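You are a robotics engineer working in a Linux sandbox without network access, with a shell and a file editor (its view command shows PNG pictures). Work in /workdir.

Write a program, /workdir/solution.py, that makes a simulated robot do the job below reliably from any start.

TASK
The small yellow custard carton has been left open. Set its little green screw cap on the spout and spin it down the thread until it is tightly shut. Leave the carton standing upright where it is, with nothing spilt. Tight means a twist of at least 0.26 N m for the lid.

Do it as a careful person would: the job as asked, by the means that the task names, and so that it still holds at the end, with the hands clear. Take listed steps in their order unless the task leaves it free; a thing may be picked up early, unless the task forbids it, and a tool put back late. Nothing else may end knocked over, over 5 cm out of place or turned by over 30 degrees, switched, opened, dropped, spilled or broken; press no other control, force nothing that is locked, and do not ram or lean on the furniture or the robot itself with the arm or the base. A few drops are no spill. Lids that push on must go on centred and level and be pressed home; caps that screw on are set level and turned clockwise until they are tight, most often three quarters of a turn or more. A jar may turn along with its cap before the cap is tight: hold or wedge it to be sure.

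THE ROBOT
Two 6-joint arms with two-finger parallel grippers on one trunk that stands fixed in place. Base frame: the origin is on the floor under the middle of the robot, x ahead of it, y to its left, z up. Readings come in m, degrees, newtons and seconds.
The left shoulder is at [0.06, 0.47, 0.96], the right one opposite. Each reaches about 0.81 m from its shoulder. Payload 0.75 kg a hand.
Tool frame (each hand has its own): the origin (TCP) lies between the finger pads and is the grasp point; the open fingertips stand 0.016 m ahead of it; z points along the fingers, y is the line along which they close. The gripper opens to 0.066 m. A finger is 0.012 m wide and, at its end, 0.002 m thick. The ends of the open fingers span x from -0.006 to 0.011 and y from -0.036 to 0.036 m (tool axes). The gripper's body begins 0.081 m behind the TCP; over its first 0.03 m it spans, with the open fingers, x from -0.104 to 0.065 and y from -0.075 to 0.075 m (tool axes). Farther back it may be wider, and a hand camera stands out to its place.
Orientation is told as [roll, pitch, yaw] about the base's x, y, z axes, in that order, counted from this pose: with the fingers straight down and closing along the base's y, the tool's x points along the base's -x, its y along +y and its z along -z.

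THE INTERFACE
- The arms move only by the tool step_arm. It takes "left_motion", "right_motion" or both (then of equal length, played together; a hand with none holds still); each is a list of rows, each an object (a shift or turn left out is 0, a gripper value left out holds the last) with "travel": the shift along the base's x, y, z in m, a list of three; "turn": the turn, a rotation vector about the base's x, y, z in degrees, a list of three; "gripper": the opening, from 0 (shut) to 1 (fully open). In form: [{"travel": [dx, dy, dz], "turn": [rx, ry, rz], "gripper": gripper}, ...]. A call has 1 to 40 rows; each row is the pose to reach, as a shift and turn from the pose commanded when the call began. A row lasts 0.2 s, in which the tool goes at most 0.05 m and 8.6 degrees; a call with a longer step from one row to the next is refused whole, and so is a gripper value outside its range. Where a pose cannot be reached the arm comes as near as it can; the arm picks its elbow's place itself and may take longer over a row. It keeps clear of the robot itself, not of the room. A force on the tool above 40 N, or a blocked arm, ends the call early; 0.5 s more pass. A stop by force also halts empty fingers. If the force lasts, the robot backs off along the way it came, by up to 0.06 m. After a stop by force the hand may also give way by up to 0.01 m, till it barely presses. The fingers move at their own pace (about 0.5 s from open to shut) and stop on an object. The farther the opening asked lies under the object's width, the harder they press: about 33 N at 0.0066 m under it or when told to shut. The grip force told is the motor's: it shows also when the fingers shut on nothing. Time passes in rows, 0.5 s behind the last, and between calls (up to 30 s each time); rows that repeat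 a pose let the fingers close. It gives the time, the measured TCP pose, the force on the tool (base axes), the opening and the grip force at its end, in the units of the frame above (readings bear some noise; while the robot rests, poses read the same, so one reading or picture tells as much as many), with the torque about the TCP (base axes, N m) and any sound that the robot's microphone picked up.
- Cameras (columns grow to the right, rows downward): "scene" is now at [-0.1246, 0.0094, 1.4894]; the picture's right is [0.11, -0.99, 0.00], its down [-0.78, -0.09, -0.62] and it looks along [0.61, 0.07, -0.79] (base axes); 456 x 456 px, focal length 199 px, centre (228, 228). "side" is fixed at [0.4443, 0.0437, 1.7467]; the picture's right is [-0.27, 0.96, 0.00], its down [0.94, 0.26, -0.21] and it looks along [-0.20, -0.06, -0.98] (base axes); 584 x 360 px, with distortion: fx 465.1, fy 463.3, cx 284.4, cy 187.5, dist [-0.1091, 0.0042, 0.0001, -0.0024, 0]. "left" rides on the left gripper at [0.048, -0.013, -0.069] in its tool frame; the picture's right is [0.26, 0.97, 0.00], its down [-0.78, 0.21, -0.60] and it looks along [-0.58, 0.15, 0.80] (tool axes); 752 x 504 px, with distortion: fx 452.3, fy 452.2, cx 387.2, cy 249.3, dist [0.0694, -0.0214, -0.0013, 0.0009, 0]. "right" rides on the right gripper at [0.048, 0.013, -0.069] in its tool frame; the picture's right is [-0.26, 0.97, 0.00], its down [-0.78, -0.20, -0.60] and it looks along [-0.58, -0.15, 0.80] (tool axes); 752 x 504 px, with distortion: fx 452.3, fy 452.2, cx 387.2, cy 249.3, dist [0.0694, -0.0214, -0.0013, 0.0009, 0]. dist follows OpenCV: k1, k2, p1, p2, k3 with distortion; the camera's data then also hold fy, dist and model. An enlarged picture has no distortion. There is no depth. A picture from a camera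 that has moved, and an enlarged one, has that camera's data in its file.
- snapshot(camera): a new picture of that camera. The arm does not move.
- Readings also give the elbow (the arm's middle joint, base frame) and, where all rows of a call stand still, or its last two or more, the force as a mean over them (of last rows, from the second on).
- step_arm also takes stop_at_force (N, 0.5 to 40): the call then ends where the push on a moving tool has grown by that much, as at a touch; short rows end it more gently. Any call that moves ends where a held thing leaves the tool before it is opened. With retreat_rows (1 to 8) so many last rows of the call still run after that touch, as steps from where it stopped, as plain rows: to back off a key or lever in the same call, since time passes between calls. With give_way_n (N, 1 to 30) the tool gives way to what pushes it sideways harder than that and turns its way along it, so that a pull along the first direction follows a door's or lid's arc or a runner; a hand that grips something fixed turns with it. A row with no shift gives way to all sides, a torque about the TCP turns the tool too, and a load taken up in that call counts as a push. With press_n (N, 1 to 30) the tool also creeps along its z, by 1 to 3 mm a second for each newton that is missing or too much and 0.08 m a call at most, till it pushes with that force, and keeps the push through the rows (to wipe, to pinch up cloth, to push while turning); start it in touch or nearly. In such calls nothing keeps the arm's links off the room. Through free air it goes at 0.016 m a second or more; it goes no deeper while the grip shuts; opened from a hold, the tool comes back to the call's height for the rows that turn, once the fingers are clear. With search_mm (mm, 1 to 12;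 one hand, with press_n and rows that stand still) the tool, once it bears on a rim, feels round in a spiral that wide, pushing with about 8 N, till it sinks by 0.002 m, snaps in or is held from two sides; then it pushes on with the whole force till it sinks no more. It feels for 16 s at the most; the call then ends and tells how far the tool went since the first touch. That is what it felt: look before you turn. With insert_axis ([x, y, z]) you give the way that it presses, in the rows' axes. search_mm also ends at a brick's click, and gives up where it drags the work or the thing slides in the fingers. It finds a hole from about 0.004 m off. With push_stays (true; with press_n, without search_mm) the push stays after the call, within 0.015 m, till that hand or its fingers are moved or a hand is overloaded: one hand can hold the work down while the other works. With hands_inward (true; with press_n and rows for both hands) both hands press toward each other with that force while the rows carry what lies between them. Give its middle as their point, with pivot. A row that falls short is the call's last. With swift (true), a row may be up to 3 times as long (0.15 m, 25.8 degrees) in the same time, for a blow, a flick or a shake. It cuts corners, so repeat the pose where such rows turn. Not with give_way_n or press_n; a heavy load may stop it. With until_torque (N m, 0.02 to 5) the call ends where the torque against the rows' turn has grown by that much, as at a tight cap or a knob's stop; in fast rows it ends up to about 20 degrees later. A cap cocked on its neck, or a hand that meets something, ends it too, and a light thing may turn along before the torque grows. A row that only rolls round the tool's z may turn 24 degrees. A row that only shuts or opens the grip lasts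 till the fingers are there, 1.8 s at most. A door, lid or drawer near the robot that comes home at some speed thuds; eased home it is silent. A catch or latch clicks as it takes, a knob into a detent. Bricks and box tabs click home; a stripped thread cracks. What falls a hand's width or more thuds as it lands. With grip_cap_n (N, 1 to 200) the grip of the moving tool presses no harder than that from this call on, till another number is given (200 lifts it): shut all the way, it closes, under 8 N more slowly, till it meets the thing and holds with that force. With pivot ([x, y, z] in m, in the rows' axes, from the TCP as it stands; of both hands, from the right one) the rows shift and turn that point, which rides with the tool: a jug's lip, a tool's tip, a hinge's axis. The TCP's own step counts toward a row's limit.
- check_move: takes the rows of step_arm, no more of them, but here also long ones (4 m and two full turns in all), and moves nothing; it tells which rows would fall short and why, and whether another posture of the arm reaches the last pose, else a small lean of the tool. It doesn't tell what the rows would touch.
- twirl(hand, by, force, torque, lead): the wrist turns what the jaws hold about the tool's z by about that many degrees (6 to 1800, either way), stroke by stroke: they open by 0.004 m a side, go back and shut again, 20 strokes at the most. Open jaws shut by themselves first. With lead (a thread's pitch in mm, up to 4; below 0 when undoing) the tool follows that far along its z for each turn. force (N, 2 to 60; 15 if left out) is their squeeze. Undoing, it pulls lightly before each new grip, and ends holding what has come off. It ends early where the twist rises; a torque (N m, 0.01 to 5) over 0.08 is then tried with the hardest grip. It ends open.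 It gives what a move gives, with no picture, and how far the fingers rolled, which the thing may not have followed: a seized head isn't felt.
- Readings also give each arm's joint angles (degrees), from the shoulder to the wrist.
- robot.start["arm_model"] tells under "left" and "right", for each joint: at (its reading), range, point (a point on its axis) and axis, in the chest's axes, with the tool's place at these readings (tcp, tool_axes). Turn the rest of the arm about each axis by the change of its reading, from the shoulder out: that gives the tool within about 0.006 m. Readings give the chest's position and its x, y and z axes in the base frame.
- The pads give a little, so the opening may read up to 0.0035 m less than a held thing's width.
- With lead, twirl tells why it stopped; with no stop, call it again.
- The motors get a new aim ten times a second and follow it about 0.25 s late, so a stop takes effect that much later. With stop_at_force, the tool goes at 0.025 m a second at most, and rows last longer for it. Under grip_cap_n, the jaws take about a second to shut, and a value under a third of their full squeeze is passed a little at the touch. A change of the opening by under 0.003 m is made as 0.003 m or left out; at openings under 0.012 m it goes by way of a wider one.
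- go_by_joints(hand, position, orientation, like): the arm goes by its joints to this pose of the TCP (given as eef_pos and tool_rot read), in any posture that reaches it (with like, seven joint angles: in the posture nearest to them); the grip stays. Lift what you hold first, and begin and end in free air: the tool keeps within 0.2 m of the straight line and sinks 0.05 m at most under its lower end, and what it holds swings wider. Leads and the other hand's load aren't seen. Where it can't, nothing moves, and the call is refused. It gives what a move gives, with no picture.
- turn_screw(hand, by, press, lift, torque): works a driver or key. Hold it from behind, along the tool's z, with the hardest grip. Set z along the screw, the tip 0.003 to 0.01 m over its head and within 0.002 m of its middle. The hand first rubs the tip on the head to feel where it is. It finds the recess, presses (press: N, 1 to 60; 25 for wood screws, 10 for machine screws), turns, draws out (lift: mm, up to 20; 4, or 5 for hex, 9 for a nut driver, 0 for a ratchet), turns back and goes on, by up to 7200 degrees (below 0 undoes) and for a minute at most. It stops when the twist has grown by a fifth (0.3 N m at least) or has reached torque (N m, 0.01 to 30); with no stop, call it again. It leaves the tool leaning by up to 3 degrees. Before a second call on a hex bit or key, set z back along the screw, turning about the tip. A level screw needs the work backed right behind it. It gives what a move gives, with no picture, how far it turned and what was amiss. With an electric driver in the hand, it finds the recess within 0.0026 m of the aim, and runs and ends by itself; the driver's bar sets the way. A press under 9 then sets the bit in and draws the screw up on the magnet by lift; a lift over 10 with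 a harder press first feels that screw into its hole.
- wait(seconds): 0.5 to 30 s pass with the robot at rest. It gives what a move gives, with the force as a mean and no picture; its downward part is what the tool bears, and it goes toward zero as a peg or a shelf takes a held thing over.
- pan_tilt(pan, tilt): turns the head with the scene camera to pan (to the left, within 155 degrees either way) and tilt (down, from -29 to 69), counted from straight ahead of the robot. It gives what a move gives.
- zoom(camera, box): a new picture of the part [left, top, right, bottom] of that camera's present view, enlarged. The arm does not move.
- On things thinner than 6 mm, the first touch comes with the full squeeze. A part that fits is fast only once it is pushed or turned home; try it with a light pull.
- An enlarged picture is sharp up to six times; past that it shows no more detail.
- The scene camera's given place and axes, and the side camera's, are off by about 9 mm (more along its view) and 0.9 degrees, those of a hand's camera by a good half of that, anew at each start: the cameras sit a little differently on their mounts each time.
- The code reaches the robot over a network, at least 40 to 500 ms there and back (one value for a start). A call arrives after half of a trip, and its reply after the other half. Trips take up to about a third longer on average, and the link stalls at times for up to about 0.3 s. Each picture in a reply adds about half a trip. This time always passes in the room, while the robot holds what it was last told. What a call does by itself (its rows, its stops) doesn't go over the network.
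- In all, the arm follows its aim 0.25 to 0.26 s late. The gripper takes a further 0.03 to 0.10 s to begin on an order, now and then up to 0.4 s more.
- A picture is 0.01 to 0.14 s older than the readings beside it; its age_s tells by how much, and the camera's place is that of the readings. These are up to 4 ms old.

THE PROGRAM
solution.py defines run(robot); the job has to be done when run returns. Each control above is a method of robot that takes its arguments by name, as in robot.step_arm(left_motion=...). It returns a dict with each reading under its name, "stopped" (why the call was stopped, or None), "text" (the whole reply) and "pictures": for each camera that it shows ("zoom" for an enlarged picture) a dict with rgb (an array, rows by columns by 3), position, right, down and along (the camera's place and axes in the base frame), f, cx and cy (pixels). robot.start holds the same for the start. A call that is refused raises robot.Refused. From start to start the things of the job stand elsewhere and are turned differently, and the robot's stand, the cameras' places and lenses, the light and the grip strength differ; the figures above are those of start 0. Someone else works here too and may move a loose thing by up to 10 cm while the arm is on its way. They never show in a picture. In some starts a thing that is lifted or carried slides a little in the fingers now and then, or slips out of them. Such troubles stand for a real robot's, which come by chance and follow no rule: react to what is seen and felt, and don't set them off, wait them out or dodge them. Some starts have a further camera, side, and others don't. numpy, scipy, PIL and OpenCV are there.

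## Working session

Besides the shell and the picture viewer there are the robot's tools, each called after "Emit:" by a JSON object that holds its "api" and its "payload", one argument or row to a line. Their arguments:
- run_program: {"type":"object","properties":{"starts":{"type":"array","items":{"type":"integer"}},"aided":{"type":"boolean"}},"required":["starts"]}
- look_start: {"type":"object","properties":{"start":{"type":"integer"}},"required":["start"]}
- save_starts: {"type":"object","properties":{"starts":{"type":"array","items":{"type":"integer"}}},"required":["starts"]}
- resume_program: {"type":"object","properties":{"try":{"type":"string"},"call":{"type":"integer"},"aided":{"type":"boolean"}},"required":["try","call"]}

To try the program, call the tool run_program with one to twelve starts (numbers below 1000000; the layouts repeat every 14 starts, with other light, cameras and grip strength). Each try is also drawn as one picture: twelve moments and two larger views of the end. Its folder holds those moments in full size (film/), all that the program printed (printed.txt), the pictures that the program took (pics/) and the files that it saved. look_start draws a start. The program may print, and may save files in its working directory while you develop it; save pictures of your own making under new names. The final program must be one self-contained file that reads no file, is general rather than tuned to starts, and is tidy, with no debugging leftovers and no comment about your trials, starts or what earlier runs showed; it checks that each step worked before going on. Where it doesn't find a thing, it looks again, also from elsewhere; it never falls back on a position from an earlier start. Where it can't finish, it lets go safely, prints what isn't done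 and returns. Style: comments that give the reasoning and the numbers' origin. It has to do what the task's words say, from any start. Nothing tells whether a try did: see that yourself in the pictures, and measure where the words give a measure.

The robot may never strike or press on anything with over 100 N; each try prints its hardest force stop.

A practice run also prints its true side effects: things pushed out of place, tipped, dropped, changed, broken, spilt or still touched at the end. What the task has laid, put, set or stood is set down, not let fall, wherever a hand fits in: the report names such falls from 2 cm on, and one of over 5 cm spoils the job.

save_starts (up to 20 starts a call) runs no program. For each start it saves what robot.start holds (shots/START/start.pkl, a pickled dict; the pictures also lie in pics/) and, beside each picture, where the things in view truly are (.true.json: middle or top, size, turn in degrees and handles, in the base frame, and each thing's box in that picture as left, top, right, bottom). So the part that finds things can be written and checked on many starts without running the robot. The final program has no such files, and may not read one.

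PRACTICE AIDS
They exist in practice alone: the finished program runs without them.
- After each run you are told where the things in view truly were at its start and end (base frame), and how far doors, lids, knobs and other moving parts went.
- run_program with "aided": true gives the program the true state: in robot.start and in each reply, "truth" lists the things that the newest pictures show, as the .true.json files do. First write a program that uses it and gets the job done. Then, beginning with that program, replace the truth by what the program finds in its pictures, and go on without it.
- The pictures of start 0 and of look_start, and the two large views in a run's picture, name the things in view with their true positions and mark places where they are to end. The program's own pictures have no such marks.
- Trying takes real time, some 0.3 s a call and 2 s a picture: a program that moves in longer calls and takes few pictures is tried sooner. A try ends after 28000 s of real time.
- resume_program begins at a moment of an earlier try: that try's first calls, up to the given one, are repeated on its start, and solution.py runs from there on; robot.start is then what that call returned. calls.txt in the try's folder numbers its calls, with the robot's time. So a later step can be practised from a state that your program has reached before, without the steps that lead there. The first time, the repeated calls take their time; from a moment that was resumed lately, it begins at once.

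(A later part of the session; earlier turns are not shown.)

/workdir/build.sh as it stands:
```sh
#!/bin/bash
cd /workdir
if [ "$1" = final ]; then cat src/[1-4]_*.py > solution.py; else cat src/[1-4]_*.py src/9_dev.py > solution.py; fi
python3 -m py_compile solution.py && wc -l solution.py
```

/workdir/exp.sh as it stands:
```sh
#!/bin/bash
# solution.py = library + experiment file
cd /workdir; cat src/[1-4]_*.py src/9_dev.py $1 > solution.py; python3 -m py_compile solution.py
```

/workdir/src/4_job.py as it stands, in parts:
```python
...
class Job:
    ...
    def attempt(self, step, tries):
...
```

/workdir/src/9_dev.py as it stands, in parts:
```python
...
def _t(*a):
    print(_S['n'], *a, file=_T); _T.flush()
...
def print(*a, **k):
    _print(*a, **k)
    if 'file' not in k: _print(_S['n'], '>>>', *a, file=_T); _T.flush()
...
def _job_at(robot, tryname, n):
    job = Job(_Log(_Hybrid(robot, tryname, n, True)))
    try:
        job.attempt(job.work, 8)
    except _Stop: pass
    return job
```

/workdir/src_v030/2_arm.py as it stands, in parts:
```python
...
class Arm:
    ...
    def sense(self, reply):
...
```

```bash
cd /workdir && cat > exp034.py <<'E'

def run(robot):
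    job=_job_at(robot,'031_start126005',20)
    for arm in job.arms: arm.sense(robot.start)
    _t('live')
    job.attempt(job.seat_cap,1)
    print('done' if job.attempt(job.work,7) else 'FAILED')
E
./exp.sh exp034.py
```

```text
(no output)
```

Emit:
{"api": "resume_program", "payload": {
  "try": "030_start126005",
  "call": 20,
  "aided": true
}}

```text
start 126005: the program ran to its end; ended at 453 s after 258 calls; force stops 0; side effects: none; picture: runs/034_start126005/film.png
truly, at the start (base frame, m): custard carton middle [0.437, 0.167, 0.956], turned 127.0 degrees; lid middle [0.41, -0.1, 0.895], turned 90.0 degrees; mug middle [0.61, 0.181, 1.294], turned -129.0 degrees; mug middle [0.609, 0.013, 1.294], turned -122.0 degrees; mug middle [0.613, 0.345, 1.294], turned -120.0 degrees; fruit bowl middle [0.55, 0.45, 0.932], turned 90.0 degrees; soup bowl middle [0.664, -0.157, 1.281], turned -89.0 degrees; apple middle [0.66, -0.05, 0.92], turned 140.0 degrees; apple middle [0.66, -0.15, 0.923], turned -170.0 degrees; apple middle [0.66, 0.05, 0.92], turned 90.0 degrees
truly, at the end (base frame, m): custard carton middle [0.431, 0.168, 0.956], turned 126.0 degrees; lid middle [0.431, 0.168, 1.021], turned -23.0 degrees; fruit bowl middle [0.55, 0.45, 0.932], turned 90.0 degrees; mug middle [0.613, 0.345, 1.294], turned -120.0 degrees; soup bowl middle [0.668, -0.358, 1.281], turned -90.0 degrees; dresser top drawer middle [0.482, -0.342, 0.739], slid to 0.0 (shut 0.0, open 0.3); mug middle [0.61, 0.181, 1.294], turned -129.0 degrees; cake plate middle [0.681, 0.572, 1.26], turned -81.0 degrees; cake plate middle [0.681, 0.572, 1.269], turned -58.0 degrees; cake plate middle [0.681, 0.572, 1.279], turned -35.0 degrees; apple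 middle [0.66, -0.25, 0.92], turned -120.0 degrees; cake plate middle [0.681, 0.572, 1.288], turned -12.0 degrees; cake plate middle [0.681, 0.572, 1.297], turned 11.0 degrees
truly, parts that move: dresser top drawer slides from 0 (shut) to 300 (open) mm: 0 at the start, 0 to 0 on the way, 0 at the end; dresser third drawer slides from 0 (shut) to 300 (open) mm: 0 at the start, 0 to 0 on the way, 0 at the end; dresser right door turns from 0 (shut) to 100 (open) degrees: 0 at the start, 0 to 0 on the way, 0 at the end
Trouble: the left arm was stopped: stopped in row 2 (left hand): the held thing left the tool; the commanded pose is now the measured one.
The cap sits 4.6 mm deep on the spout.
The cap is 7.6 mm deep and takes a twist of 0.74 N m.
The cap is 7.7 mm deep and takes a twist of 0.69 N m.
done
```

```bash
cd /workdir && sed -n '/live/,$p' runs/034_start126005/trace.txt | cut -c1-200 | head -70
```

```text
20 live
20 == seat_cap
21   L move [ 412.7  191.4 1077.6] [-38  41   0] err [ 1.  -0.3 -1.7]
21 >>> Trouble: the left arm was stopped: stopped in row 2 (left hand): the held thing left the tool; the commanded pose is now the measured one.
21 == survey
22   L grip [ 412.   191.7 1077. ] [-38  40   0] gap 46.5 eff [-0.5 -0.1 -1.4  0.1 -0. ] 0.06 tz 0.01 lid [390 200 895] y12 t180 cus [437 167 956] y126 t0
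23   L move [ 298.4  419.1 1128.5] [-20  26   0] err [-1.6 -0.9  8.5]
25     locate_carton q0.69 [ 443.1  169.8 1020.8] [-0.5 -1.1] yaw 125  lid [390 200 895] y12 t180 cus [437 167 956] y126 t0
26   L move [ 379.5  238.7 1071.8] [-57  34   0] err [ 0.5  1.1 -6.2]
28   L move [376.7 238.2 960.9] [-58  35   0] err [-2.3  0.6  2.1]
29   L settle [378.3 237.3 958.8] [-58  35   0] err [-0.7 -0.3 -0. ]
30     poses q0.84 t179 h-163 | q0.65 t5 h-43 | q0.60 t108 h123 | q0.56 t17 h-51 | q0.53 t48 h160 [391.7 198.8 896.6] lid [390 200 895] y12 t180 cus [437 167 956] y126 t0
31   L settle [365.3 219.  958.7] [-19  35   2] err [ 1.9  1.4 -0.1]
32     poses q0.82 t178 h86 | q0.67 t104 h166 | q0.67 t6 h-33 | q0.64 t16 h-19 | q0.49 t26 h-42 [396.  207.8 895. ] lid [390 200 895] y12 t180 cus [437 167 956] y126 t0
33   L move [ 337.4  226.  1003.5] [-18  36   1] err [-0.2 -0.9  3.9]
34   L move [ 336.   226.  1076.6] [-19  36   1] err [-1.4  0.  -1.4]
35   L move [ 299.8  419.3 1122.8] [-20  26   0] err [-0.2 -0.7  2.8]
35     INSPECTED t178 h86 [396.  207.8 895. ] lid [390 200 895] y12 t180 cus [437 167 956] y126 t0
35 == shift_cap -1.0
35 == pick left Grasp(room=np.float64(0.011805417876238476), heading=np.float64(-57.96470153695622), lean=225)
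36   L move [ 375.6  239.3 1073.4] [-58  43   1] err [ 1.2 -1.4 -4.6]
38   L move [373.4 242.7 940.4] [-59  43   1] err [-1.   2.   0.8]
39     cap_outline q0.87 [392.3 196.6 898.9] [-1.  -0.2]   lid [390 200 895] y12 t180 cus [437 167 956] y126 t0
40   L settle [382.6 212.8 916.3] [-57  45  -1] err [-0.9  1.5 -2.7]
41     cap_outline q0.89 [393.5 197.3 900.1] [-0.6 -0.1]   lid [390 200 895] y12 t180 cus [437 167 956] y126 t0
42   L settle [390.9 200.5 908.8] [-57  45  -1] err [ 0.  -1.2  0.6]
43     cap_outline q0.88 [394.  197.2 900.6] [-0.6 -0.2]   lid [390 200 895] y12 t180 cus [437 167 956] y126 t0
44   L grip [390.5 199.6 908.7] [-58  44  -1] gap 26.0 eff [ 0.3 -0.5  0.1 -0.1 -0.3] -0.03 tz -0.20 lid [389 199 895] y12 t180 cus [437 167 956] y126 t0
45   L move [390.2 200.2 925.7] [-58  44  -1] err [-0.3  0.6  2. ]
46     cap_outline q0.77 [392.2 197.8 917.7] [-0.7  0. ]   lid [389 200 913] y12 t180 cus [437 167 956] y126 t0
46 == hand_over
47   L move [371.7 229.1 964. ] [-58  45   0] err [-0.1 -0.9  2.6]
48   L move [ 371.1  229.8 1077.5] [-58  45   0] err [-0.6  0.7 -0.5]
49   L move [ 400.2  298.5 1116.9] [-20  25   1] err [ 0.2 -1.5 -3.1]
50   L move [ 403.7  297.8 1166.4] [-20  24   0] err [ 3.5 -0.7 -0.5]
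52   L settle [ 410.1    9.6 1169.7] [153 -62  66] err [-0.  -0.  -0.2]
52 == pick right Grasp(room=0.03, heading=-15, lean=35)
53   R move [ 396.9  -44.5 1204.6] [-30  -4  48] err [  1.3   4.5 -10.8]
54     cap_outline q0.72 [ 410.8    2.6 1173.1] [ 15.4 -48.8]   lid [ 411   -4 1177] y-172 t60 cus [437 167 956] y126 t0
55   R settle [ 407.4  -24.6 1192.8] [-29  -8  50] err [-2.2  0.1  0.1]
56     cap_outline q0.69 [ 409.9    2.1 1173.4] [ 15.2 -48.8]   lid [ 411   -4 1177] y-172 t60 cus [437 167 956] y126 t0
57   R settle [ 414.   -14.6 1183.8] [-28  -8  50] err [1.3 0.2 0.2]
58     cap_outline q0.74 [ 409.3    1.8 1173.8] [ 15.3 -48.8]   lid [ 410   -4 1178] y-172 t60 cus [437 167 956] y126 t0
59   R grip [ 414.3  -14.1 1184.5] [-28  -8  50] gap 26.2 eff [ 0.3  0.4  0.  -0.   0.3] -0.02 tz -0.07 lid [ 411   -4 1178] y-172 t60 cus [437 167 956] y126 t0
60   L grip [ 408.7    9.8 1171.1] [154 -62  67] gap 46.5 eff [ 0.2  0.5  1.1  0.  -0.1] 0.00 tz -0.14 lid [ 411   -4 1179] y-172 t60 cus [437 167 956] y126 t0
61   L move [ 412.6   58.1 1181.9] [154 -62  67] err [-1.  -0.6  1.6]
63   L move [ 297.6  420.9 1122.9] [-20  26   0] err [-2.4  0.9  2.9]
64     cap_outline q0.95 [ 409.5    1.9 1175.5] [ 14.2 -48.3]   lid [ 411   -4 1179] y-172 t60 cus [437 167 956] y126 t0
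64 == set_down
65   R move [ 360.5   32.4 1082.2] [60 34  1] err [-0.6 -0.8  4.2]
67   R move [357.2  28.5 946.4] [60 35 -1] err [-3.9 -4.7 -2.5]
68   R settle [369.2  49.  924.8] [59 35  0] err [-0.7  1.1  0.4]
69   R press [370.8  52.4 914.1] [59 36  0] gap 26.2 eff [ 0.2  2.3  2.3  0.  -0.4] 0.00 tz -0.01 lid [371  52 901] y-107 t3 cus [437 167 956] y126 t0
70   R press [371.5  52.6 909.3] [59 36  0] gap 26.2 eff [-0.6  4.2  1.8  0.  -0.3] 0.06 tz 0.06 lid [372  52 896] y-107 t3 cus [437 167 956] y126 t0
71   R grip [371.7  52.6 909.5] [59 36  0] gap 46.2 eff [ 0.4 -1.5 -1.1  0.1 -0. ] 0.05 tz 0.02 lid [371  52 895] y-107 t0 cus [437 167 956] y126 t0
71 == survey
72   R move [357.2  28.9 955.8] [59 37  0] err [0.7 1.8 6.1]
73   R move [ 357.5   31.8 1074.6] [59 36  0] err [ 0.3  2.9 -3.4]
74   R move [ 294.5 -421.1 1136.6] [20 27  0] err [-5.5 -1.1 16.6]
76     locate_carton q0.68 [ 443.6  169.9 1020.3] [-0.5 -1.1] yaw 124  lid [371  52 895] y-107 t0 cus [437 167 956] y126 t0
76 == pick left Grasp(room=0.03, heading=np.float64(-32.331783292687724), lean=35)
77   L move [ 351.4   77.2 1069.9] [-33  34   1] err [ 2.3 -0.7 -8.1]
79   L move [345.6  81.2 952.4] [-33  35   0] err [-3.5  3.3  1.7]
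80     cap_outline q0.93 [378.7  60.1 883.2] [-0.4 -2. ]   lid [371  52 895] y-107 t0 cus [437 167 956] y126 t0
81   L settle [369.4  66.8 914.5] [-33  34   2] err [ 0.3  1.8 -0.5]
82     cap_outline q0.97 [378.5  59.4 885.1] [-0.1 -2.2]   lid [371  52 895] y-107 t0 cus [437 167 956] y126 t0
83   L settle [376.7  60.5 904.6] [-33  34   2] err [ 0.6  0.4 -0.3]
84     cap_outline q0.96 [378.3  58.8 885.3] [-0.2 -2. ]   lid [371  52 895] y-107 t0 cus [437 167 956] y126 t0
85   L grip [376.7  60.4 904.5] [-33  34   2] gap 26.0 eff [-0.3  0.  -0.1  0.   0.2] 0.04 tz -0.09 lid [371  53 896] y-107 t0 cus [437 167 956] y126 t0
86   L move [376.5  60.  922.4] [-33  34   2] err [-0.2 -0.4  2.9]
```

```bash
cd /workdir && ./build.sh && python3 -c "print([200000+15*k for k in range(-1,11)],[(200000+15*k)%14 for k in range(-1,11)])"
```

```text
1576 solution.py
[199985, 200000, 200015, 200030, 200045, 200060, 200075, 200090, 200105, 200120, 200135, 200150] [9, 10, 11, 12, 13, 0, 1, 2, 3, 4, 5, 6]
```

Emit:
{"api": "run_program", "payload": {
  "starts": [199985,200000,200015,200030,200045,200060,200075,200090,200105,200120,200135,200150]
}}

```text
start 199985: the program ran to its end; ended at 281 s after 197 calls; force stops 0; side effects: none; picture: runs/035_start199985/film.png
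truly, at the start (base frame, m): custard carton middle [0.544, 0.113, 0.956], turned -82.0 degrees; lid middle [0.41, 0.05, 0.895], turned 90.0 degrees; mug middle [0.609, 0.163, 1.294], turned -122.0 degrees; mug middle [0.61, 0.331, 1.294], turned -129.0 degrees; soup bowl middle [0.664, -0.007, 1.281], turned -89.0 degrees; apple middle [0.66, 0.2, 0.92], turned 90.0 degrees; apple middle [0.66, 0.1, 0.92], turned 140.0 degrees; apple middle [0.66, -0.1, 0.92], turned -120.0 degrees; soup bowl middle [0.668, -0.208, 1.281], turned -90.0 degrees; apple middle [0.66, 0.0, 0.923], turned -170.0 degrees
truly, at the end (base frame, m): custard carton middle [0.543, 0.119, 0.956], turned -81.0 degrees; mug middle [0.61, 0.331, 1.294], turned -129.0 degrees; mug middle [0.613, 0.495, 1.294], turned -120.0 degrees; fruit bowl middle [0.55, 0.6, 0.932], turned 90.0 degrees; lid middle [0.543, 0.119, 1.021], turned -148.0 degrees; mug middle [0.609, 0.163, 1.294], turned -122.0 degrees
truly, parts that move: dresser top drawer slides from 0 (shut) to 300 (open) mm: 0 at the start, 0 to 0 on the way, 0 at the end; dresser third drawer slides from 0 (shut) to 300 (open) mm: 0 at the start, 0 to 0 on the way, 0 at the end
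The cap sits 4.6 mm deep on the spout.
The cap is 6.0 mm deep and takes a twist of 0.10 N m.
The cap is 6.8 mm deep and takes a twist of 0.07 N m.
The cap is 7.4 mm deep and takes a twist of 0.40 N m.
The cap is 7.5 mm deep and takes a twist of 0.40 N m.
The carton is tightly shut.

start 200000: the program ran to its end; ended at 267 s after 175 calls; force stops 0; side effects: none; picture: runs/035_start200000/film.png
truly, at the start (base frame, m): custard carton middle [0.448, 0.122, 0.956], turned 57.0 degrees; lid middle [0.46, 0.0, 0.895], turned 90.0 degrees; mug middle [0.66, 0.281, 1.294], turned -129.0 degrees; mug middle [0.659, 0.113, 1.294], turned -122.0 degrees
truly, at the end (base frame, m): custard carton middle [0.446, 0.124, 0.956], turned 56.0 degrees; lid middle [0.446, 0.124, 1.021], turned 168.0 degrees; fruit bowl middle [0.6, 0.55, 0.932], turned 90.0 degrees; mug middle [0.663, 0.445, 1.294], turned -120.0 degrees; mug middle [0.66, 0.281, 1.294], turned -129.0 degrees
truly, parts that move: dresser top drawer slides from 0 (shut) to 300 (open) mm: 0 at the start, 0 to 0 on the way, 0 at the end; dresser third drawer slides from 0 (shut) to 300 (open) mm: 0 at the start, 0 to 0 on the way, 0 at the end
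The cap sits 4.7 mm deep on the spout.
The cap is 5.4 mm deep and takes a twist of 0.00 N m.
The cap is 6.3 mm deep and takes a twist of 0.08 N m.
The cap is 7.0 mm deep and takes a twist of 0.04 N m.
The cap is 7.5 mm deep and takes a twist of 0.49 N m.
The cap is 7.5 mm deep and takes a twist of 0.59 N m.
The carton is tightly shut.

start 200015: the program ran to its end; ended at 329 s after 215 calls; force stops 0; side effects: none; picture: runs/035_start200015/film.png
truly, at the start (base frame, m): custard carton middle [0.408, 0.185, 0.956], turned -4.0 degrees; mug middle [0.61, 0.281, 1.294], turned -129.0 degrees; mug middle [0.613, 0.445, 1.294], turned -120.0 degrees; mug middle [0.609, 0.113, 1.294], turned -122.0 degrees; lid middle [0.41, 0.0, 0.895], turned 90.0 degrees; fruit bowl middle [0.55, 0.55, 0.932], turned 90.0 degrees; soup bowl middle [0.668, -0.258, 1.281], turned -90.0 degrees; mug middle [0.731, 0.278, 1.294], turned -127.0 degrees
truly, at the end (base frame, m): custard carton middle [0.406, 0.184, 0.956], turned -15.0 degrees; lid middle [0.406, 0.184, 1.021], turned -177.0 degrees; fruit bowl middle [0.55, 0.55, 0.932], turned 90.0 degrees; mug middle [0.613, 0.445, 1.294], turned -120.0 degrees; mug middle [0.61, 0.281, 1.294], turned -129.0 degrees; soup bowl middle [0.668, -0.258, 1.281], turned -90.0 degrees
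truly, parts that move: dresser top drawer slides from 0 (shut) to 300 (open) mm: 0 at the start, 0 to 0 on the way, 0 at the end; dresser third drawer slides from 0 (shut) to 300 (open) mm: 0 at the start, 0 to 0 on the way, 0 at the end
The cap sits 4.7 mm deep on the spout.
The cap is 7.6 mm deep and takes a twist of 0.65 N m.
The cap is 7.6 mm deep and takes a twist of 0.63 N m.
The carton is tightly shut.

start 200030: the program ran to its end; ended at 291 s after 188 calls; force stops 0; side effects: none; picture: runs/035_start200030/film.png
truly, at the start (base frame, m): custard carton middle [0.405, 0.054, 0.956], turned -16.0 degrees; lid middle [0.41, -0.05, 0.895], turned 90.0 degrees; mug middle [0.609, 0.063, 1.294], turned -122.0 degrees; mug middle [0.61, 0.231, 1.294], turned -129.0 degrees; soup bowl middle [0.664, -0.107, 1.281], turned -89.0 degrees; apple middle [0.66, -0.1, 0.923], turned -170.0 degrees
truly, at the end (base frame, m): custard carton middle [0.405, 0.052, 0.956], turned -10.0 degrees; fruit bowl middle [0.55, 0.5, 0.932], turned 90.0 degrees; mug middle [0.613, 0.395, 1.294], turned -120.0 degrees; lid middle [0.405, 0.052, 1.021], turned -174.0 degrees; mug middle [0.61, 0.231, 1.294], turned -129.0 degrees; soup bowl middle [0.668, -0.308, 1.281], turned -90.0 degrees; dresser top drawer middle [0.482, -0.292, 0.739], slid to 0.0 (shut 0.0, open 0.3)
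truly, parts that move: dresser top drawer slides from 0 (shut) to 300 (open) mm: 0 at the start, 0 to 0 on the way, 0 at the end; dresser third drawer slides from 0 (shut) to 300 (open) mm: 0 at the start, 0 to 0 on the way, 0 at the end
The cap sits 4.7 mm deep on the spout.
The cap is 5.2 mm deep and takes a twist of 0.00 N m.
The cap is 5.9 mm deep and takes a twist of 0.06 N m.
The cap is 6.4 mm deep and takes a twist of 0.01 N m.
The cap is 7.0 mm deep and takes a twist of 0.09 N m.
The cap is 7.5 mm deep and takes a twist of 0.46 N m.
The cap is 7.5 mm deep and takes a twist of 0.49 N m.
The cap is 7.5 mm deep and takes a twist of 0.48 N m.
The carton is tightly shut.

start 200045: the program ran to its end; ended at 296 s after 201 calls; force stops 0; side effects: none; picture: runs/035_start200045/film.png
truly, at the start (base frame, m): custard carton middle [0.528, 0.161, 0.956], turned 40.0 degrees; lid middle [0.41, -0.1, 0.895], turned 90.0 degrees; mug middle [0.61, 0.181, 1.294], turned -129.0 degrees; mug middle [0.609, 0.013, 1.294], turned -122.0 degrees; mug middle [0.613, 0.345, 1.294], turned -120.0 degrees; fruit bowl middle [0.55, 0.45, 0.932], turned 90.0 degrees; soup bowl middle [0.664, -0.157, 1.281], turned -89.0 degrees; apple middle [0.66, -0.05, 0.92], turned 140.0 degrees; apple middle [0.66, -0.15, 0.923], turned -170.0 degrees; apple middle [0.66, 0.05, 0.92], turned 90.0 degrees
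truly, at the end (base frame, m): custard carton middle [0.528, 0.161, 0.956], turned 41.0 degrees; fruit bowl middle [0.55, 0.45, 0.932], turned 90.0 degrees; lid middle [0.528, 0.161, 1.021], turned -154.0 degrees; mug middle [0.613, 0.345, 1.294], turned -120.0 degrees; soup bowl middle [0.668, -0.358, 1.281], turned -90.0 degrees; mug middle [0.61, 0.181, 1.294], turned -129.0 degrees; dresser top drawer middle [0.482, -0.342, 0.739], slid to 0.0 (shut 0.0, open 0.3); cake plate middle [0.681, 0.572, 1.26], turned -81.0 degrees; cake plate middle [0.681, 0.572, 1.269], turned -58.0 degrees; cake plate middle [0.681, 0.572, 1.279], turned -35.0 degrees; apple middle [0.66, -0.25, 0.92], turned -120.0 degrees; cake plate middle [0.681, 0.572, 1.288], turned -12.0 degrees; cake plate middle [0.681, 0.572, 1.297], turned 11.0 degrees
truly, parts that move: dresser top drawer slides from 0 (shut) to 300 (open) mm: 0 at the start, 0 to 0 on the way, 0 at the end; dresser third drawer slides from 0 (shut) to 300 (open) mm: 0 at the start, 0 to 0 on the way, 0 at the end
The cap sits 4.6 mm deep on the spout.
The cap is 5.0 mm deep and takes a twist of 0.03 N m.
The cap is 5.5 mm deep and takes a twist of 0.02 N m.
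The cap is 6.0 mm deep and takes a twist of 0.03 N m.
The cap is 6.5 mm deep and takes a twist of 0.04 N m.
The cap is 7.0 mm deep and takes a twist of 0.02 N m.
The cap is 7.4 mm deep and takes a twist of 0.23 N m.
The cap is 7.6 mm deep and takes a twist of 0.47 N m.
The cap is 7.6 mm deep and takes a twist of 0.49 N m.
The carton is tightly shut.

start 200060: the program ran to its end; ended at 378 s after 215 calls; force stops 0; side effects: none; picture: runs/035_start200060/film.png
truly, at the start (base frame, m): custard carton middle [0.43, 0.09, 0.956], turned -17.0 degrees; lid middle [0.41, -0.05, 0.895], turned 90.0 degrees; mug middle [0.609, 0.063, 1.294], turned -122.0 degrees; mug middle [0.61, 0.231, 1.294], turned -129.0 degrees; soup bowl middle [0.664, -0.107, 1.281], turned -89.0 degrees; apple middle [0.66, -0.1, 0.923], turned -170.0 degrees; apple middle [0.66, 0.0, 0.92], turned 140.0 degrees; apple middle [0.66, 0.1, 0.92], turned 90.0 degrees
truly, at the end (base frame, m): custard carton middle [0.43, 0.091, 0.956], turned -16.0 degrees; fruit bowl middle [0.55, 0.5, 0.932], turned 90.0 degrees; mug middle [0.613, 0.395, 1.294], turned -120.0 degrees; lid middle [0.43, 0.091, 1.021], turned 161.0 degrees; mug middle [0.61, 0.231, 1.294], turned -129.0 degrees; soup bowl middle [0.668, -0.308, 1.281], turned -90.0 degrees; dresser top drawer middle [0.482, -0.292, 0.739], slid to 0.0 (shut 0.0, open 0.3)
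truly, parts that move: dresser top drawer slides from 0 (shut) to 300 (open) mm: 0 at the start, 0 to 0 on the way, 0 at the end; dresser third drawer slides from 0 (shut) to 300 (open) mm: 0 at the start, 0 to 0 on the way, 0 at the end
The cap sits 4.6 mm deep on the spout.
The cap is 7.6 mm deep and takes a twist of 0.51 N m.
The cap is 7.6 mm deep and takes a twist of 0.65 N m.
The carton is tightly shut.

start 200075: the program ran to its end; ended at 300 s after 217 calls; force stops 0; side effects: none; picture: runs/035_start200075/film.png
truly, at the start (base frame, m): custard carton middle [0.527, -0.032, 0.956], turned 173.0 degrees; lid middle [0.46, -0.05, 0.895], turned 90.0 degrees; mug middle [0.659, 0.063, 1.294], turned -122.0 degrees; mug middle [0.66, 0.231, 1.294], turned -129.0 degrees
truly, at the end (base frame, m): custard carton middle [0.529, -0.038, 0.956], turned 172.0 degrees; fruit bowl middle [0.6, 0.5, 0.932], turned 90.0 degrees; mug middle [0.663, 0.395, 1.294], turned -120.0 degrees; mug middle [0.66, 0.231, 1.294], turned -129.0 degrees
truly, parts that move: dresser top drawer slides from 0 (shut) to 300 (open) mm: 0 at the start, 0 to 0 on the way, 0 at the end; dresser third drawer slides from 0 (shut) to 300 (open) mm: 0 at the start, 0 to 0 on the way, 0 at the end
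The cap sits 4.6 mm deep on the spout.
The cap is 7.2 mm deep and takes a twist of 0.00 N m.
The cap is 7.5 mm deep and takes a twist of 0.14 N m.
The cap is 7.5 mm deep and takes a twist of 0.67 N m.
The cap is 7.5 mm deep and takes a twist of 0.44 N m.
The carton is tightly shut.

start 200090: the program ran to its end; ended at 204 s after 144 calls; force stops 0; side effects: none; picture: runs/035_start200090/film.png
truly, at the start (base frame, m): custard carton middle [0.439, 0.1, 0.956], turned 89.0 degrees; lid middle [0.41, -0.05, 0.895], turned 90.0 degrees; mug middle [0.61, 0.231, 1.294], turned -129.0 degrees; mug middle [0.609, 0.063, 1.294], turned -122.0 degrees; soup bowl middle [0.664, -0.107, 1.281], turned -89.0 degrees; mug middle [0.613, 0.395, 1.294], turned -120.0 degrees; apple middle [0.66, -0.1, 0.923], turned -170.0 degrees; apple middle [0.66, 0.0, 0.92], turned 140.0 degrees; apple middle [0.66, 0.1, 0.92], turned 90.0 degrees; apple middle [0.66, -0.2, 0.92], turned -120.0 degrees; fruit bowl middle [0.55, 0.5, 0.932], turned 90.0 degrees
truly, at the end (base frame, m): custard carton middle [0.439, 0.101, 0.956], turned 91.0 degrees; fruit bowl middle [0.55, 0.5, 0.932], turned 90.0 degrees; mug middle [0.613, 0.395, 1.294], turned -120.0 degrees; lid middle [0.439, 0.101, 1.021], turned 156.0 degrees; mug middle [0.61, 0.231, 1.294], turned -129.0 degrees; soup bowl middle [0.668, -0.308, 1.281], turned -90.0 degrees; dresser top drawer middle [0.482, -0.292, 0.739], slid to 0.0 (shut 0.0, open 0.3)
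truly, parts that move: dresser top drawer slides from 0 (shut) to 300 (open) mm: 0 at the start, 0 to 0 on the way, 0 at the end; dresser third drawer slides from 0 (shut) to 300 (open) mm: 0 at the start, 0 to 0 on the way, 0 at the end
The cap sits 4.6 mm deep on the spout.
The cap is 5.6 mm deep and takes a twist of 0.00 N m.
The cap is 6.4 mm deep and takes a twist of 0.00 N m.
The cap is 7.0 mm deep and takes a twist of 0.01 N m.
The cap is 7.5 mm deep and takes a twist of 0.49 N m.
The cap is 7.6 mm deep and takes a twist of 0.42 N m.
The carton is tightly shut.

start 200105: the program ran to its end; ended at 234 s after 161 calls; force stops 0; side effects: none; picture: runs/035_start200105/film.png
truly, at the start (base frame, m): custard carton middle [0.453, 0.124, 0.956], turned -63.0 degrees; lid middle [0.41, -0.1, 0.895], turned 90.0 degrees; mug middle [0.61, 0.182, 1.294], turned -129.0 degrees; mug middle [0.609, 0.013, 1.294], turned -122.0 degrees; mug middle [0.613, 0.345, 1.294], turned -120.0 degrees; soup bowl middle [0.665, -0.157, 1.281], turned -89.0 degrees; fruit bowl middle [0.55, 0.45, 0.932], turned 90.0 degrees; apple middle [0.66, -0.05, 0.92], turned 140.0 degrees; apple middle [0.66, -0.15, 0.923], turned -170.0 degrees
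truly, at the end (base frame, m): custard carton middle [0.445, 0.124, 0.956], turned -63.0 degrees; fruit bowl middle [0.55, 0.45, 0.932], turned 90.0 degrees; lid middle [0.445, 0.124, 1.021], turned -178.0 degrees; mug middle [0.613, 0.345, 1.294], turned -120.0 degrees; soup bowl middle [0.668, -0.358, 1.281], turned -90.0 degrees; mug middle [0.61, 0.182, 1.294], turned -129.0 degrees; dresser top drawer middle [0.482, -0.342, 0.739], slid to 0.0 (shut 0.0, open 0.3); cake plate middle [0.681, 0.573, 1.26], turned -81.0 degrees; cake plate middle [0.681, 0.573, 1.269], turned -58.0 degrees; cake plate middle [0.681, 0.573, 1.279], turned -35.0 degrees; cake plate middle [0.681, 0.573, 1.288], turned -12.0 degrees; apple middle [0.66, -0.25, 0.92], turned -120.0 degrees; cake plate middle [0.681, 0.573, 1.297], turned 11.0 degrees
truly, parts that move: dresser top drawer slides from 0 (shut) to 300 (open) mm: 0 at the start, 0 to 0 on the way, 0 at the end; dresser third drawer slides from 0 (shut) to 300 (open) mm: 0 at the start, 0 to 0 on the way, 0 at the end
The cap sits 4.6 mm deep on the spout.
The cap is 6.9 mm deep and takes a twist of 0.07 N m.
The cap is 7.4 mm deep and takes a twist of 0.28 N m.
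The cap is 7.6 mm deep and takes a twist of 0.32 N m.
The carton is tightly shut.

start 200120: the program ran to its end; ended at 215 s after 154 calls; force stops 0; side effects: none; picture: runs/035_start200120/film.png
truly, at the start (base frame, m): custard carton middle [0.473, 0.087, 0.956], turned -82.0 degrees; lid middle [0.41, -0.05, 0.895], turned 90.0 degrees; mug middle [0.609, 0.063, 1.294], turned -122.0 degrees; mug middle [0.61, 0.231, 1.294], turned -129.0 degrees; soup bowl middle [0.664, -0.107, 1.281], turned -89.0 degrees; apple middle [0.66, -0.1, 0.923], turned -170.0 degrees; apple middle [0.66, 0.0, 0.92], turned 140.0 degrees
truly, at the end (base frame, m): custard carton middle [0.471, 0.089, 0.956], turned -84.0 degrees; fruit bowl middle [0.55, 0.5, 0.932], turned 90.0 degrees; mug middle [0.613, 0.395, 1.294], turned -120.0 degrees; lid middle [0.471, 0.089, 1.021], turned -146.0 degrees; mug middle [0.61, 0.231, 1.294], turned -129.0 degrees; soup bowl middle [0.668, -0.308, 1.281], turned -90.0 degrees; dresser top drawer middle [0.482, -0.292, 0.739], slid to 0.0 (shut 0.0, open 0.3)
truly, parts that move: dresser top drawer slides from 0 (shut) to 300 (open) mm: 0 at the start, 0 to 0 on the way, 0 at the end; dresser third drawer slides from 0 (shut) to 300 (open) mm: 0 at the start, 0 to 0 on the way, 0 at the end
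The cap sits 4.6 mm deep on the spout.
The cap is 5.5 mm deep and takes a twist of 0.00 N m.
The cap is 6.2 mm deep and takes a twist of 0.00 N m.
The cap is 7.0 mm deep and takes a twist of 0.11 N m.
The cap is 7.6 mm deep and takes a twist of 0.60 N m.
The cap is 7.6 mm deep and takes a twist of 0.44 N m.
The carton is tightly shut.

start 200135: the program ran to its end; ended at 365 s after 224 calls; force stops 0; side effects: none; picture: runs/035_start200135/film.png
truly, at the start (base frame, m): custard carton middle [0.437, 0.167, 0.956], turned 127.0 degrees; mug middle [0.61, 0.181, 1.294], turned -129.0 degrees; mug middle [0.613, 0.345, 1.294], turned -120.0 degrees; soup bowl middle [0.668, -0.358, 1.281], turned -90.0 degrees; lid middle [0.41, -0.1, 0.895], turned 90.0 degrees; fruit bowl middle [0.55, 0.45, 0.932], turned 90.0 degrees; mug middle [0.609, 0.013, 1.294], turned -122.0 degrees
truly, at the end (base frame, m): custard carton middle [0.431, 0.164, 0.956], turned 127.0 degrees; lid middle [0.431, 0.164, 1.021], turned -161.0 degrees; fruit bowl middle [0.55, 0.45, 0.932], turned 90.0 degrees; mug middle [0.613, 0.345, 1.294], turned -120.0 degrees; soup bowl middle [0.668, -0.358, 1.281], turned -90.0 degrees; dresser top drawer middle [0.482, -0.342, 0.739], slid to 0.0 (shut 0.0, open 0.3); mug middle [0.61, 0.181, 1.294], turned -129.0 degrees; cake plate middle [0.681, 0.572, 1.26], turned -81.0 degrees; cake plate middle [0.681, 0.572, 1.269], turned -58.0 degrees; cake plate middle [0.681, 0.572, 1.279], turned -35.0 degrees; cake plate middle [0.681, 0.572, 1.288], turned -12.0 degrees; apple middle [0.66, -0.25, 0.92], turned -120.0 degrees; cake plate middle [0.681, 0.572, 1.297], turned 11.0 degrees
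truly, parts that move: dresser top drawer slides from 0 (shut) to 300 (open) mm: 0 at the start, 0 to 0 on the way, 0 at the end; dresser third drawer slides from 0 (shut) to 300 (open) mm: 0 at the start, 0 to 0 on the way, 0 at the end; dresser right door turns from 0 (shut) to 100 (open) degrees: 0 at the start, 0 to 0 on the way, 0 at the end
Trouble: the cap has slid in the fingers.
The cap sits 4.7 mm deep on the spout.
The cap is 7.5 mm deep and takes a twist of 0.59 N m.
The cap is 7.5 mm deep and takes a twist of 0.28 N m.
The carton is tightly shut.

start 200150: the program ran to its end; ended at 302 s after 186 calls; force stops 0; side effects: none; picture: runs/035_start200150/film.png
truly, at the start (base frame, m): custard carton middle [0.485, 0.07, 0.956], turned -48.0 degrees; lid middle [0.41, -0.05, 0.895], turned 90.0 degrees; mug middle [0.609, 0.063, 1.294], turned -122.0 degrees; mug middle [0.61, 0.231, 1.294], turned -129.0 degrees; apple middle [0.66, 0.1, 0.92], turned 90.0 degrees; mug middle [0.613, 0.395, 1.294], turned -120.0 degrees; soup bowl middle [0.664, -0.107, 1.281], turned -89.0 degrees; apple middle [0.66, 0.0, 0.92], turned 140.0 degrees; apple middle [0.66, -0.1, 0.923], turned -170.0 degrees
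truly, at the end (base frame, m): custard carton middle [0.476, 0.081, 0.956], turned -48.0 degrees; fruit bowl middle [0.55, 0.5, 0.932], turned 90.0 degrees; mug middle [0.613, 0.395, 1.294], turned -120.0 degrees; mug middle [0.61, 0.231, 1.294], turned -129.0 degrees; lid middle [0.476, 0.081, 1.021], turned -177.0 degrees; soup bowl middle [0.668, -0.308, 1.281], turned -90.0 degrees; dresser top drawer middle [0.482, -0.292, 0.739], slid to 0.0 (shut 0.0, open 0.3)
truly, parts that move: dresser top drawer slides from 0 (shut) to 300 (open) mm: 0 at the start, 0 to 0 on the way, 0 at the end; dresser third drawer slides from 0 (shut) to 300 (open) mm: 0 at the start, 0 to 0 on the way, 0 at the end
The cap sits 4.6 mm deep on the spout.
The cap is 7.3 mm deep and takes a twist of 0.06 N m.
The cap is 7.6 mm deep and takes a twist of 0.37 N m.
The cap is 7.6 mm deep and takes a twist of 0.35 N m.
The carton is tightly shut.
```

```bash
cd /workdir && python3 near.py 035 | cut -c1-330; head -60 runs/035_start200135/trace.txt | cut -c1-150; grep -c shift_cap runs/035*/trace.txt
```

```text
199985 L9 197 calls; minq {'carton': (0.76, 0), 'cap': (0.77, 0), 'spout': (0.76, 0), 'capped': (0.58, 0), 'label': (0.81, 0)} spoutlooks 3 hz [1026, 1026, 1026] tiltspan 5.3 gaps [] bigerr [] 
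     6.0/.10 6.8/.07 7.4/.40 7.5/.40
200000 L10 175 calls; minq {'carton': (0.72, 0), 'cap': (0.83, 0), 'spout': (0.74, 0), 'capped': (0.68, 0), 'label': (0.92, 0)} spoutlooks 3 hz [1022, 1022, 1023] tiltspan 1.3 gaps [] bigerr [] 
     6.3/.08 7.0/.04 7.5/.49 7.5/.59
200015 L11 215 calls; minq {'carton': (0.74, 0), 'cap': (0.82, 0), 'spout': (0.68, 0), 'capped': (0.56, 0), 'label': (0.75, 0)} spoutlooks 3 hz [1040, 1038, 1035] tiltspan 2.7 gaps [] bigerr [] 
     7.6/.65 7.6/.63
200030 L12 188 calls; minq {'carton': (0.67, 0), 'cap': (0.81, 0), 'spout': (0.75, 0), 'capped': (0.65, 0), 'label': (0.92, 0)} spoutlooks 3 hz [1029, 1030, 1028] tiltspan 5.5 gaps [25.2, 25.3] bigerr [] 
     7.0/.09 7.5/.46 7.5/.49 7.5/.48
200045 L13 201 calls; minq {'carton': (0.74, 0), 'cap': (0.88, 0), 'spout': (0.67, 0), 'capped': (0.61, 0), 'label': (0.93, 0)} spoutlooks 3 hz [1033, 1035, 1033] tiltspan 1.8 gaps [] bigerr [] 
     7.0/.02 7.4/.23 7.6/.47 7.6/.49
200060 L0 215 calls; minq {'carton': (0.66, 0), 'cap': (0.83, 0), 'spout': (0.74, 0), 'capped': (0.63, 0), 'label': (0.82, 0)} spoutlooks 3 hz [1022, 1023, 1024] tiltspan 2.6 gaps [] bigerr [] 
     7.6/.51 7.6/.65
200075 L1 217 calls; minq {'carton': (0.68, 0), 'cap': (0.88, 0), 'spout': (0.71, 0), 'capped': (0.56, 0), 'label': (0.74, 0)} spoutlooks 5 hz [1019, 1020, 1020] tiltspan 3.2 gaps [] bigerr [] 
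     7.2/.00 7.5/.14 7.5/.67 7.5/.44
200090 L2 144 calls; minq {'carton': (0.7, 0), 'cap': (0.91, 0), 'spout': (0.71, 0), 'capped': (0.54, 0), 'label': (0.95, 0)} spoutlooks 3 hz [1047, 1048, 1043] tiltspan 3.7 gaps [] bigerr [] 
     6.4/.00 7.0/.01 7.5/.49 7.6/.42
200105 L3 161 calls; minq {'carton': (0.54, 0), 'cap': (0.85, 0), 'spout': (0.67, 0), 'capped': (0.52, 0), 'label': (0.76, 0)} spoutlooks 3 hz [1035, 1034, 1032] tiltspan 3.5 gaps [] bigerr [] 
     6.9/.07 7.4/.28 7.6/.32
200120 L4 154 calls; minq {'carton': (0.76, 0), 'cap': (0.75, 0), 'spout': (0.13, 2), 'capped': (0.63, 0), 'label': (0.78, 0)} spoutlooks 5 hz [1037, 1036, 1034] tiltspan 1.4 gaps [25.3] bigerr [] 
     6.2/.00 7.0/.11 7.6/.60 7.6/.44
200135 L5 224 calls; minq {'carton': (0.69, 0), 'cap': (0.76, 0), 'spout': (0.73, 0), 'capped': (0.55, 0), 'label': (0.97, 0)} spoutlooks 4 hz [1022, 1022, 1023] tiltspan 3.7 gaps [21.9] bigerr [] 
     7.5/.59 7.5/.28 30 >>> Trouble: the cap has slid in the fingers.
200150 L6 186 calls; minq {'carton': (0.79, 0), 'cap': (0.8, 0), 'spout': (0.8, 0), 'capped': (0.58, 0), 'label': (0.77, 0)} spoutlooks 3 hz [1018, 1019, 1020] tiltspan 2.0 gaps [] bigerr [] 
     7.3/.06 7.6/.37 7.6/.35
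1   L move [ 296.   421.4 1127. ] [-20  26  -1] err [-4.   1.4  7. ]
2   R move [ 297.3 -420.6 1123.6] [20 26  0] err [-2.7 -0.6  3.6]
4 == survey
6     locate_carton q0.69 [ 422.3  169.7 1020.8] [ 0. -0.] yaw 125  
6 == pick left Grasp(room=0.03, heading=np.float64(-59.108103429248516), lean=40)
7   L move [ 381.3  -63.1 1065.3] [-59  39   0] err [  2.1   0.2 -12.7]
9   L move [377.1 -60.5 948.9] [-60  40   0] err [-2.1  2.8  1.2]
10     cap_outline q0.94 [416.8 -94.3 881.2] [-0.6 -2.2]   
11   L settle [408.6 -83.2 910.3] [-60  38   2] err [-0.6  0.3 -2.6]
12     cap_outline q0.92 [416.5 -95.1 883.2] [-0.7 -2.3]   
15   L settle [413.6 -92.1 902.5] [-60  38   2] err [-0.6  0.4 -0.2]
16     cap_outline q0.93 [416.  -95.1 883.6] [-0.7 -2.2]   
17   L grip [413.3 -91.9 902.5] [-60  38   2] gap 26.2 eff [-0.9  0.3  0.9  0.  -0.3] 0.02 tz 0.00 
18   L move [413.1 -91.9 911.7] [-60  38   2] err [-0.2  0.  -5.8]
19     cap_outline q0.96 [415.5 -94.6 893.6] [-0.1 -3.1]   
19 == seat_cap
20   L move [397.5 -66.3 954.7] [-60  38   2] err [ 1.  -0.2  3.5]
21   L move [ 397.5  -69.7 1075. ] [-60  38   2] err [ 0.  -3.4 -3. ]
22   L move [ 389.4  192.9 1092.4] [-40  42   0] err [-2.4  0.3 13.4]
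23     cap_outline q0.97 [ 393.4  190.1 1067.9] [-0.3 -0.1]   
23     spout_outline q0.86 [ 439.9  170.9 1016.2] [ 0.9 -2.2]   
23 == set_down
24   L move [ 332.    62.2 1072.7] [-36  40   0] err [ 1.4  1.1 -5.3]
26   L move [328.8  63.4 952.5] [-36  40   0] err [-1.8  2.3  0.3]
27   L settle [345.5  48.5 928.2] [-35  40   0] err [-0.8 -1.3 -1. ]
28   L press [348.6  44.7 918. ] [-35  41  -1] gap 25.9 eff [-0.3  2.   2.2 -0.1 -0.4] -0.08 tz 0.25 
29   L press [348.8  44.5 910.7] [-35  41  -1] gap 25.9 eff [-0.2  3.6  2.5 -0.1 -0.5] -0.02 tz 0.29 
30   L grip [348.6  44.2 910.1] [-35  41  -1] gap 45.9 eff [ 0.3 -1.8 -1.9  0.1  0.3] 0.06 tz -0.23 
30 >>> Trouble: the cap has slid in the fingers.
30 == survey
31   L move [323.2  62.4 953.6] [-34  42  -2] err [ 1.2 -1.3  5.9]
32   L move [ 322.6   60.8 1077.7] [-34  42  -2] err [-0.6 -1.6 -0.3]
33   L move [ 298.4  419.3 1126.9] [-20  26   0] err [-1.6 -0.7  6.9]
35     locate_carton q0.70 [ 422.4  169.7 1020.8] [ 0.  -0.1] yaw 125  
36   L move [ 311.8   71.3 1069.5] [-58  34   0] err [-0.5 -0.4 -8.5]
38   L move [311.6  74.  959.6] [-58  35   0] err [-0.7  2.3  0.8]
39   L settle [312.   70.8 959.3] [-58  35   0] err [-0.3 -0.9  0.5]
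40     poses q0.93 t2 h-103 | q0.90 t100 h135 | q0.50 t61 h-176 | q0.46 t55 h169 | q0.45 t177 h175 [349.6  40.9 882.5] 
41   L settle [298.2  51.5 958.7] [-18  36   1] err [ 1.4 -0.  -0.1]
42     poses q0.94 t3 h-103 | q0.89 t103 h171 | q0.47 t176 h119 | q0.42 t64 h-152 | q0.40 t81 h136 [353.   45.2 884.1] 
43   L move [ 270.6   59.1 1002.1] [-18  36   1] err [ 0.5 -0.4  2.8]
44   L move [ 269.7   57.7 1078.5] [-18  36   1] err [-0.9 -1.4  0.5]
45   L move [ 298.5  421.6 1127.7] [-20  26   0] err [-1.5  1.6  7.7]
45     INSPECTED t3 h-103 [353.   45.2 884.1] 
45 == pick left Grasp(room=0.03, heading=np.float64(-45.41651231204475), lean=35)
46   L move [ 331.3   63.1 1067.6] [-47  32   4] err [  1.2  -1.  -10.4]
48   L move [329.1  66.7 946.9] [-48  33   4] err [-1.   2.6  1.3]
49     cap_outline q0.94 [351.3  42.6 883. ] [-0.7 -2.4]   
50   L settle [343.2  49.1 915.3] [-47  34   2] err [ 0.1 -0.1  0.4]
51     cap_outline q0.93 [351.2  42.  884.5] [-0.8 -2.7]   
52   L settle [349.2  43.3 904.2] [-47  34   3] err [ 0.1  0.3 -0.1]
53     cap_outline q0.96 [351.2  41.5 885. ] [-0.7 -2.7]   
54   L grip [349.4  43.3 904.2] [-47  34   3] gap 26.2 eff [-0.5 -0.1  0.3  0.1 -0.4] 0.06 tz 0.08 
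55   L move [349.3  41.1 924.3] [-47  34   2] err [-0.1 -2.2  5.1]
56     cap_outline q0.96 [351.3  40.3 905.8] [ 0.  -2.7]   
56 == seat_cap
57   L move [329.8  59.5 969.7] [-46  34   2] err [ 1.1 -0.6  4. ]
58   L move [ 329.2   58.9 1075.4] [-46  34   2] err [-0.6 -0.6 -2.6]
59   L move [ 394.7  190.5 1083.5] [-40  36   0] err [-0.7  1.3  1.6]
60     cap_outline q0.98 [ 396.8  189.2 1064.7] [ 0.1 -0.2]   
runs/035_start199985/trace.txt:0
runs/035_start200000/trace.txt:1
runs/035_start200015/trace.txt:0
runs/035_start200030/trace.txt:0
runs/035_start200045/trace.txt:0
runs/035_start200060/trace.txt:0
runs/035_start200075/trace.txt:0
runs/035_start200090/trace.txt:0
runs/035_start200105/trace.txt:0
runs/035_start200120/trace.txt:0
runs/035_start200135/trace.txt:0
runs/035_start200150/trace.txt:0
```

```bash
cd /workdir && grep -n "gap 21.9" -B22 -A14 runs/035_start200135/trace.txt | cut -c1-150; echo; grep -n "spout_outline" -B2 runs/035_start200120/trace.txt | cut -c1-150
```

```text
204-176   L grip [ 433.3  177.  1033.5] [-5 34  2] gap 26.2 eff [ 0.3  1.6 -0.4  0.1  0.4] 0.03 tz -0.19 
205-177   L follow [ 434.3  176.9 1034.6] [-70  34  -3] gap 26.2 eff [-0.7  4.6  0.1  0.1  0.7] -0.41 tz 0.78 
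206-178   L follow [ 434.1  176.9 1034.5] [-71  34  -3] gap 26.2 eff [ 0.2 -1.5 -0.9 -0.3  0.2] -0.50 tz 0.49 
207-179   L grip [ 434.4  177.6 1034.4] [-73  34  -2] gap 46.2 eff [-0.  -1.  -0.9 -0.1  0. ] -0.05 tz 0.02 
208-180   L move [ 434.4  177.9 1046. ] [-73  34  -1] err [0.  0.5 0.4]
209-181   L settle [ 430.9  182.4 1045.7] [-74  34   1] err [-0.  -0.1  0. ]
210-182     locate_capped q0.68 [ 434.4  175.  1013.1] [ 0.6 -0.6]  depth 7.5 
211-182     yaw 90
212-182 >>> The cap is 7.5 mm deep and takes a twist of 0.59 N m.
213-182 == turn_cap -3.0 -73.0 35
214-183   L settle [ 427.4  182.3 1045.8] [-50  34   1] err [-0.1 -0.8  0.8]
215-184     locate_capped q0.77 [ 435.4  176.5 1011.2] [ 1.2 -1.5]  depth 7.6 
216-184     yaw 90
217-185   L settle [ 425.5  181.3 1042.3] [-27  33   2] err [-0.6  0.7 -1. ]
218-186     locate_capped q0.84 [ 436.4  179.1 1011. ] [ 1.4 -2.1]  depth 7.6 
219-186     yaw 91
220-187   L settle [ 425.9  178.1 1041.9] [-5 33  3] err [-0.2 -0.5 -1.1]
221-188     locate_capped q0.86 [ 436.8  180.5 1011.7] [ 1.6 -2.3]  depth 7.6 
222-188     yaw 93
223-190   L settle [ 435.1  180.3 1031. ] [-4 33  2] err [ 0.5  0.4 -0.4]
224-191     cap_outline q0.97 [ 436.4  179.9 1011.8] [ 1.6 -2.5]   
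225-192   L grip [ 435.2  179.3 1032. ] [-4 33  2] gap 26.2 eff [ 0.2  0.5 -0.3  0.   0.5] -0.04 tz -0.16 
226:193   L follow [ 432.3  168.9 1034.1] [-70  35  -4] gap 21.9 eff [-3.3  2.6  1.5  0.   0.5] -0.22 tz 0.48 
227:194   L follow [ 432.2  168.9 1034. ] [-70  35  -4] gap 21.9 eff [-1.3  0.3  0.4 -0.3 -0.2] -0.39 tz 0.17 
228-195   L grip [ 433.2  172.4 1032.8] [-72  34  -2] gap 45.8 eff [-0.   0.  -0.  -0.1  0.2] -0.08 tz 0.13 
229-196   L move [ 432.5  173.8 1041.8] [-72  33  -2] err [-0.8  1.5 -3. ]
230-197   L settle [ 431.7  185.9 1045.4] [-73  34   0] err [0.1 0.6 0.5]
231-198     locate_capped q0.70 [ 434.6  175.  1013.8] [-0.5  1.2]  depth 7.5 
232-198     yaw 89
233-198 >>> The cap is 7.5 mm deep and takes a twist of 0.28 N m.
234-198 == put_back
235-199   R grip [435.5 146.7 992.1] [61 88 30] gap 65.9 eff [ 0.2  0.1 -0.9 -0.1  0.2] -0.04 tz -0.17 
236-200   R move [437.4  88.3 997.6] [56 88 35] err [0.9 1.6 3.5]
237-201   R move [ 438.9    7.6 1085.1] [65 88 26] err [ 0.2 -0.8  4.9]
238-202   R go_by_joints [ 302.8 -418.8 1117.1] [20 24  0] gap 65.9 eff [-0.2 -2.1  1.8 -0.1  0.3] 0.01 tz 0.01 
239-202 == turn_cap -40.0 -3.0 35
240-203   L settle [ 428.   185.5 1045.8] [-51  35   0] err [0.2 1.9 0.4]
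241-204     locate_capped q0.72 [ 436.5  172.7 1011.2] [ 0.6 -1.5]  depth 7.6 

19-20   L move [ 484.    94.  1075.7] [-20  41   0] err [-0.7 -1.2 -3.2]
20-21     cap_outline q0.98 [ 488.5   93.1 1057.4] [-0.4 -0.3]   
21:21     spout_outline q0.13 [ 504.6   64.9 1036.8] [ 1.9 -0.3]   
22-22   L settle [ 471.   100.5 1072.7] [-20  40   0] err [ 1.   1.3 -2. ]
23-23     cap_outline q0.96 [ 474.8   99.8 1054.4] [ 0.3 -0.5]   
24:23     spout_outline q0.14 [ 511.    34.5 1013.5] [-0.7  1.1]   
25-24   L settle [ 455.9  104.9 1074.1] [-21  41   0] err [-0.   0.5  0.4]
26-25     cap_outline q0.96 [ 460.2  103.8 1056. ] [-0.5 -0.3]   
27:25     spout_outline q0.84 [ 476.6   90.2 1022.2] [0.5 0.3]   
28-26   L move [ 472.5   91.4 1056.6] [-20  40  -1] err [-0.3 -0.2  0.2]
29-27     cap_outline q0.98 [ 476.2   90.4 1038.1] [0.5 0.3]   
30:27     spout_outline q0.74 [ 476.2   90.5 1022.1] [0.7 0.1]   
31-31   L settle [ 472.3   91.3 1045.8] [-20  40  -1] err [-0.4 -0.2 -1.8]
32-32     cap_outline q0.75 [ 475.8   90.3 1027.5] [0.7 0.2]   
33:32     spout_outline q0.77 [ 476.2   90.6 1022.7] [0.8 0.2]   
```

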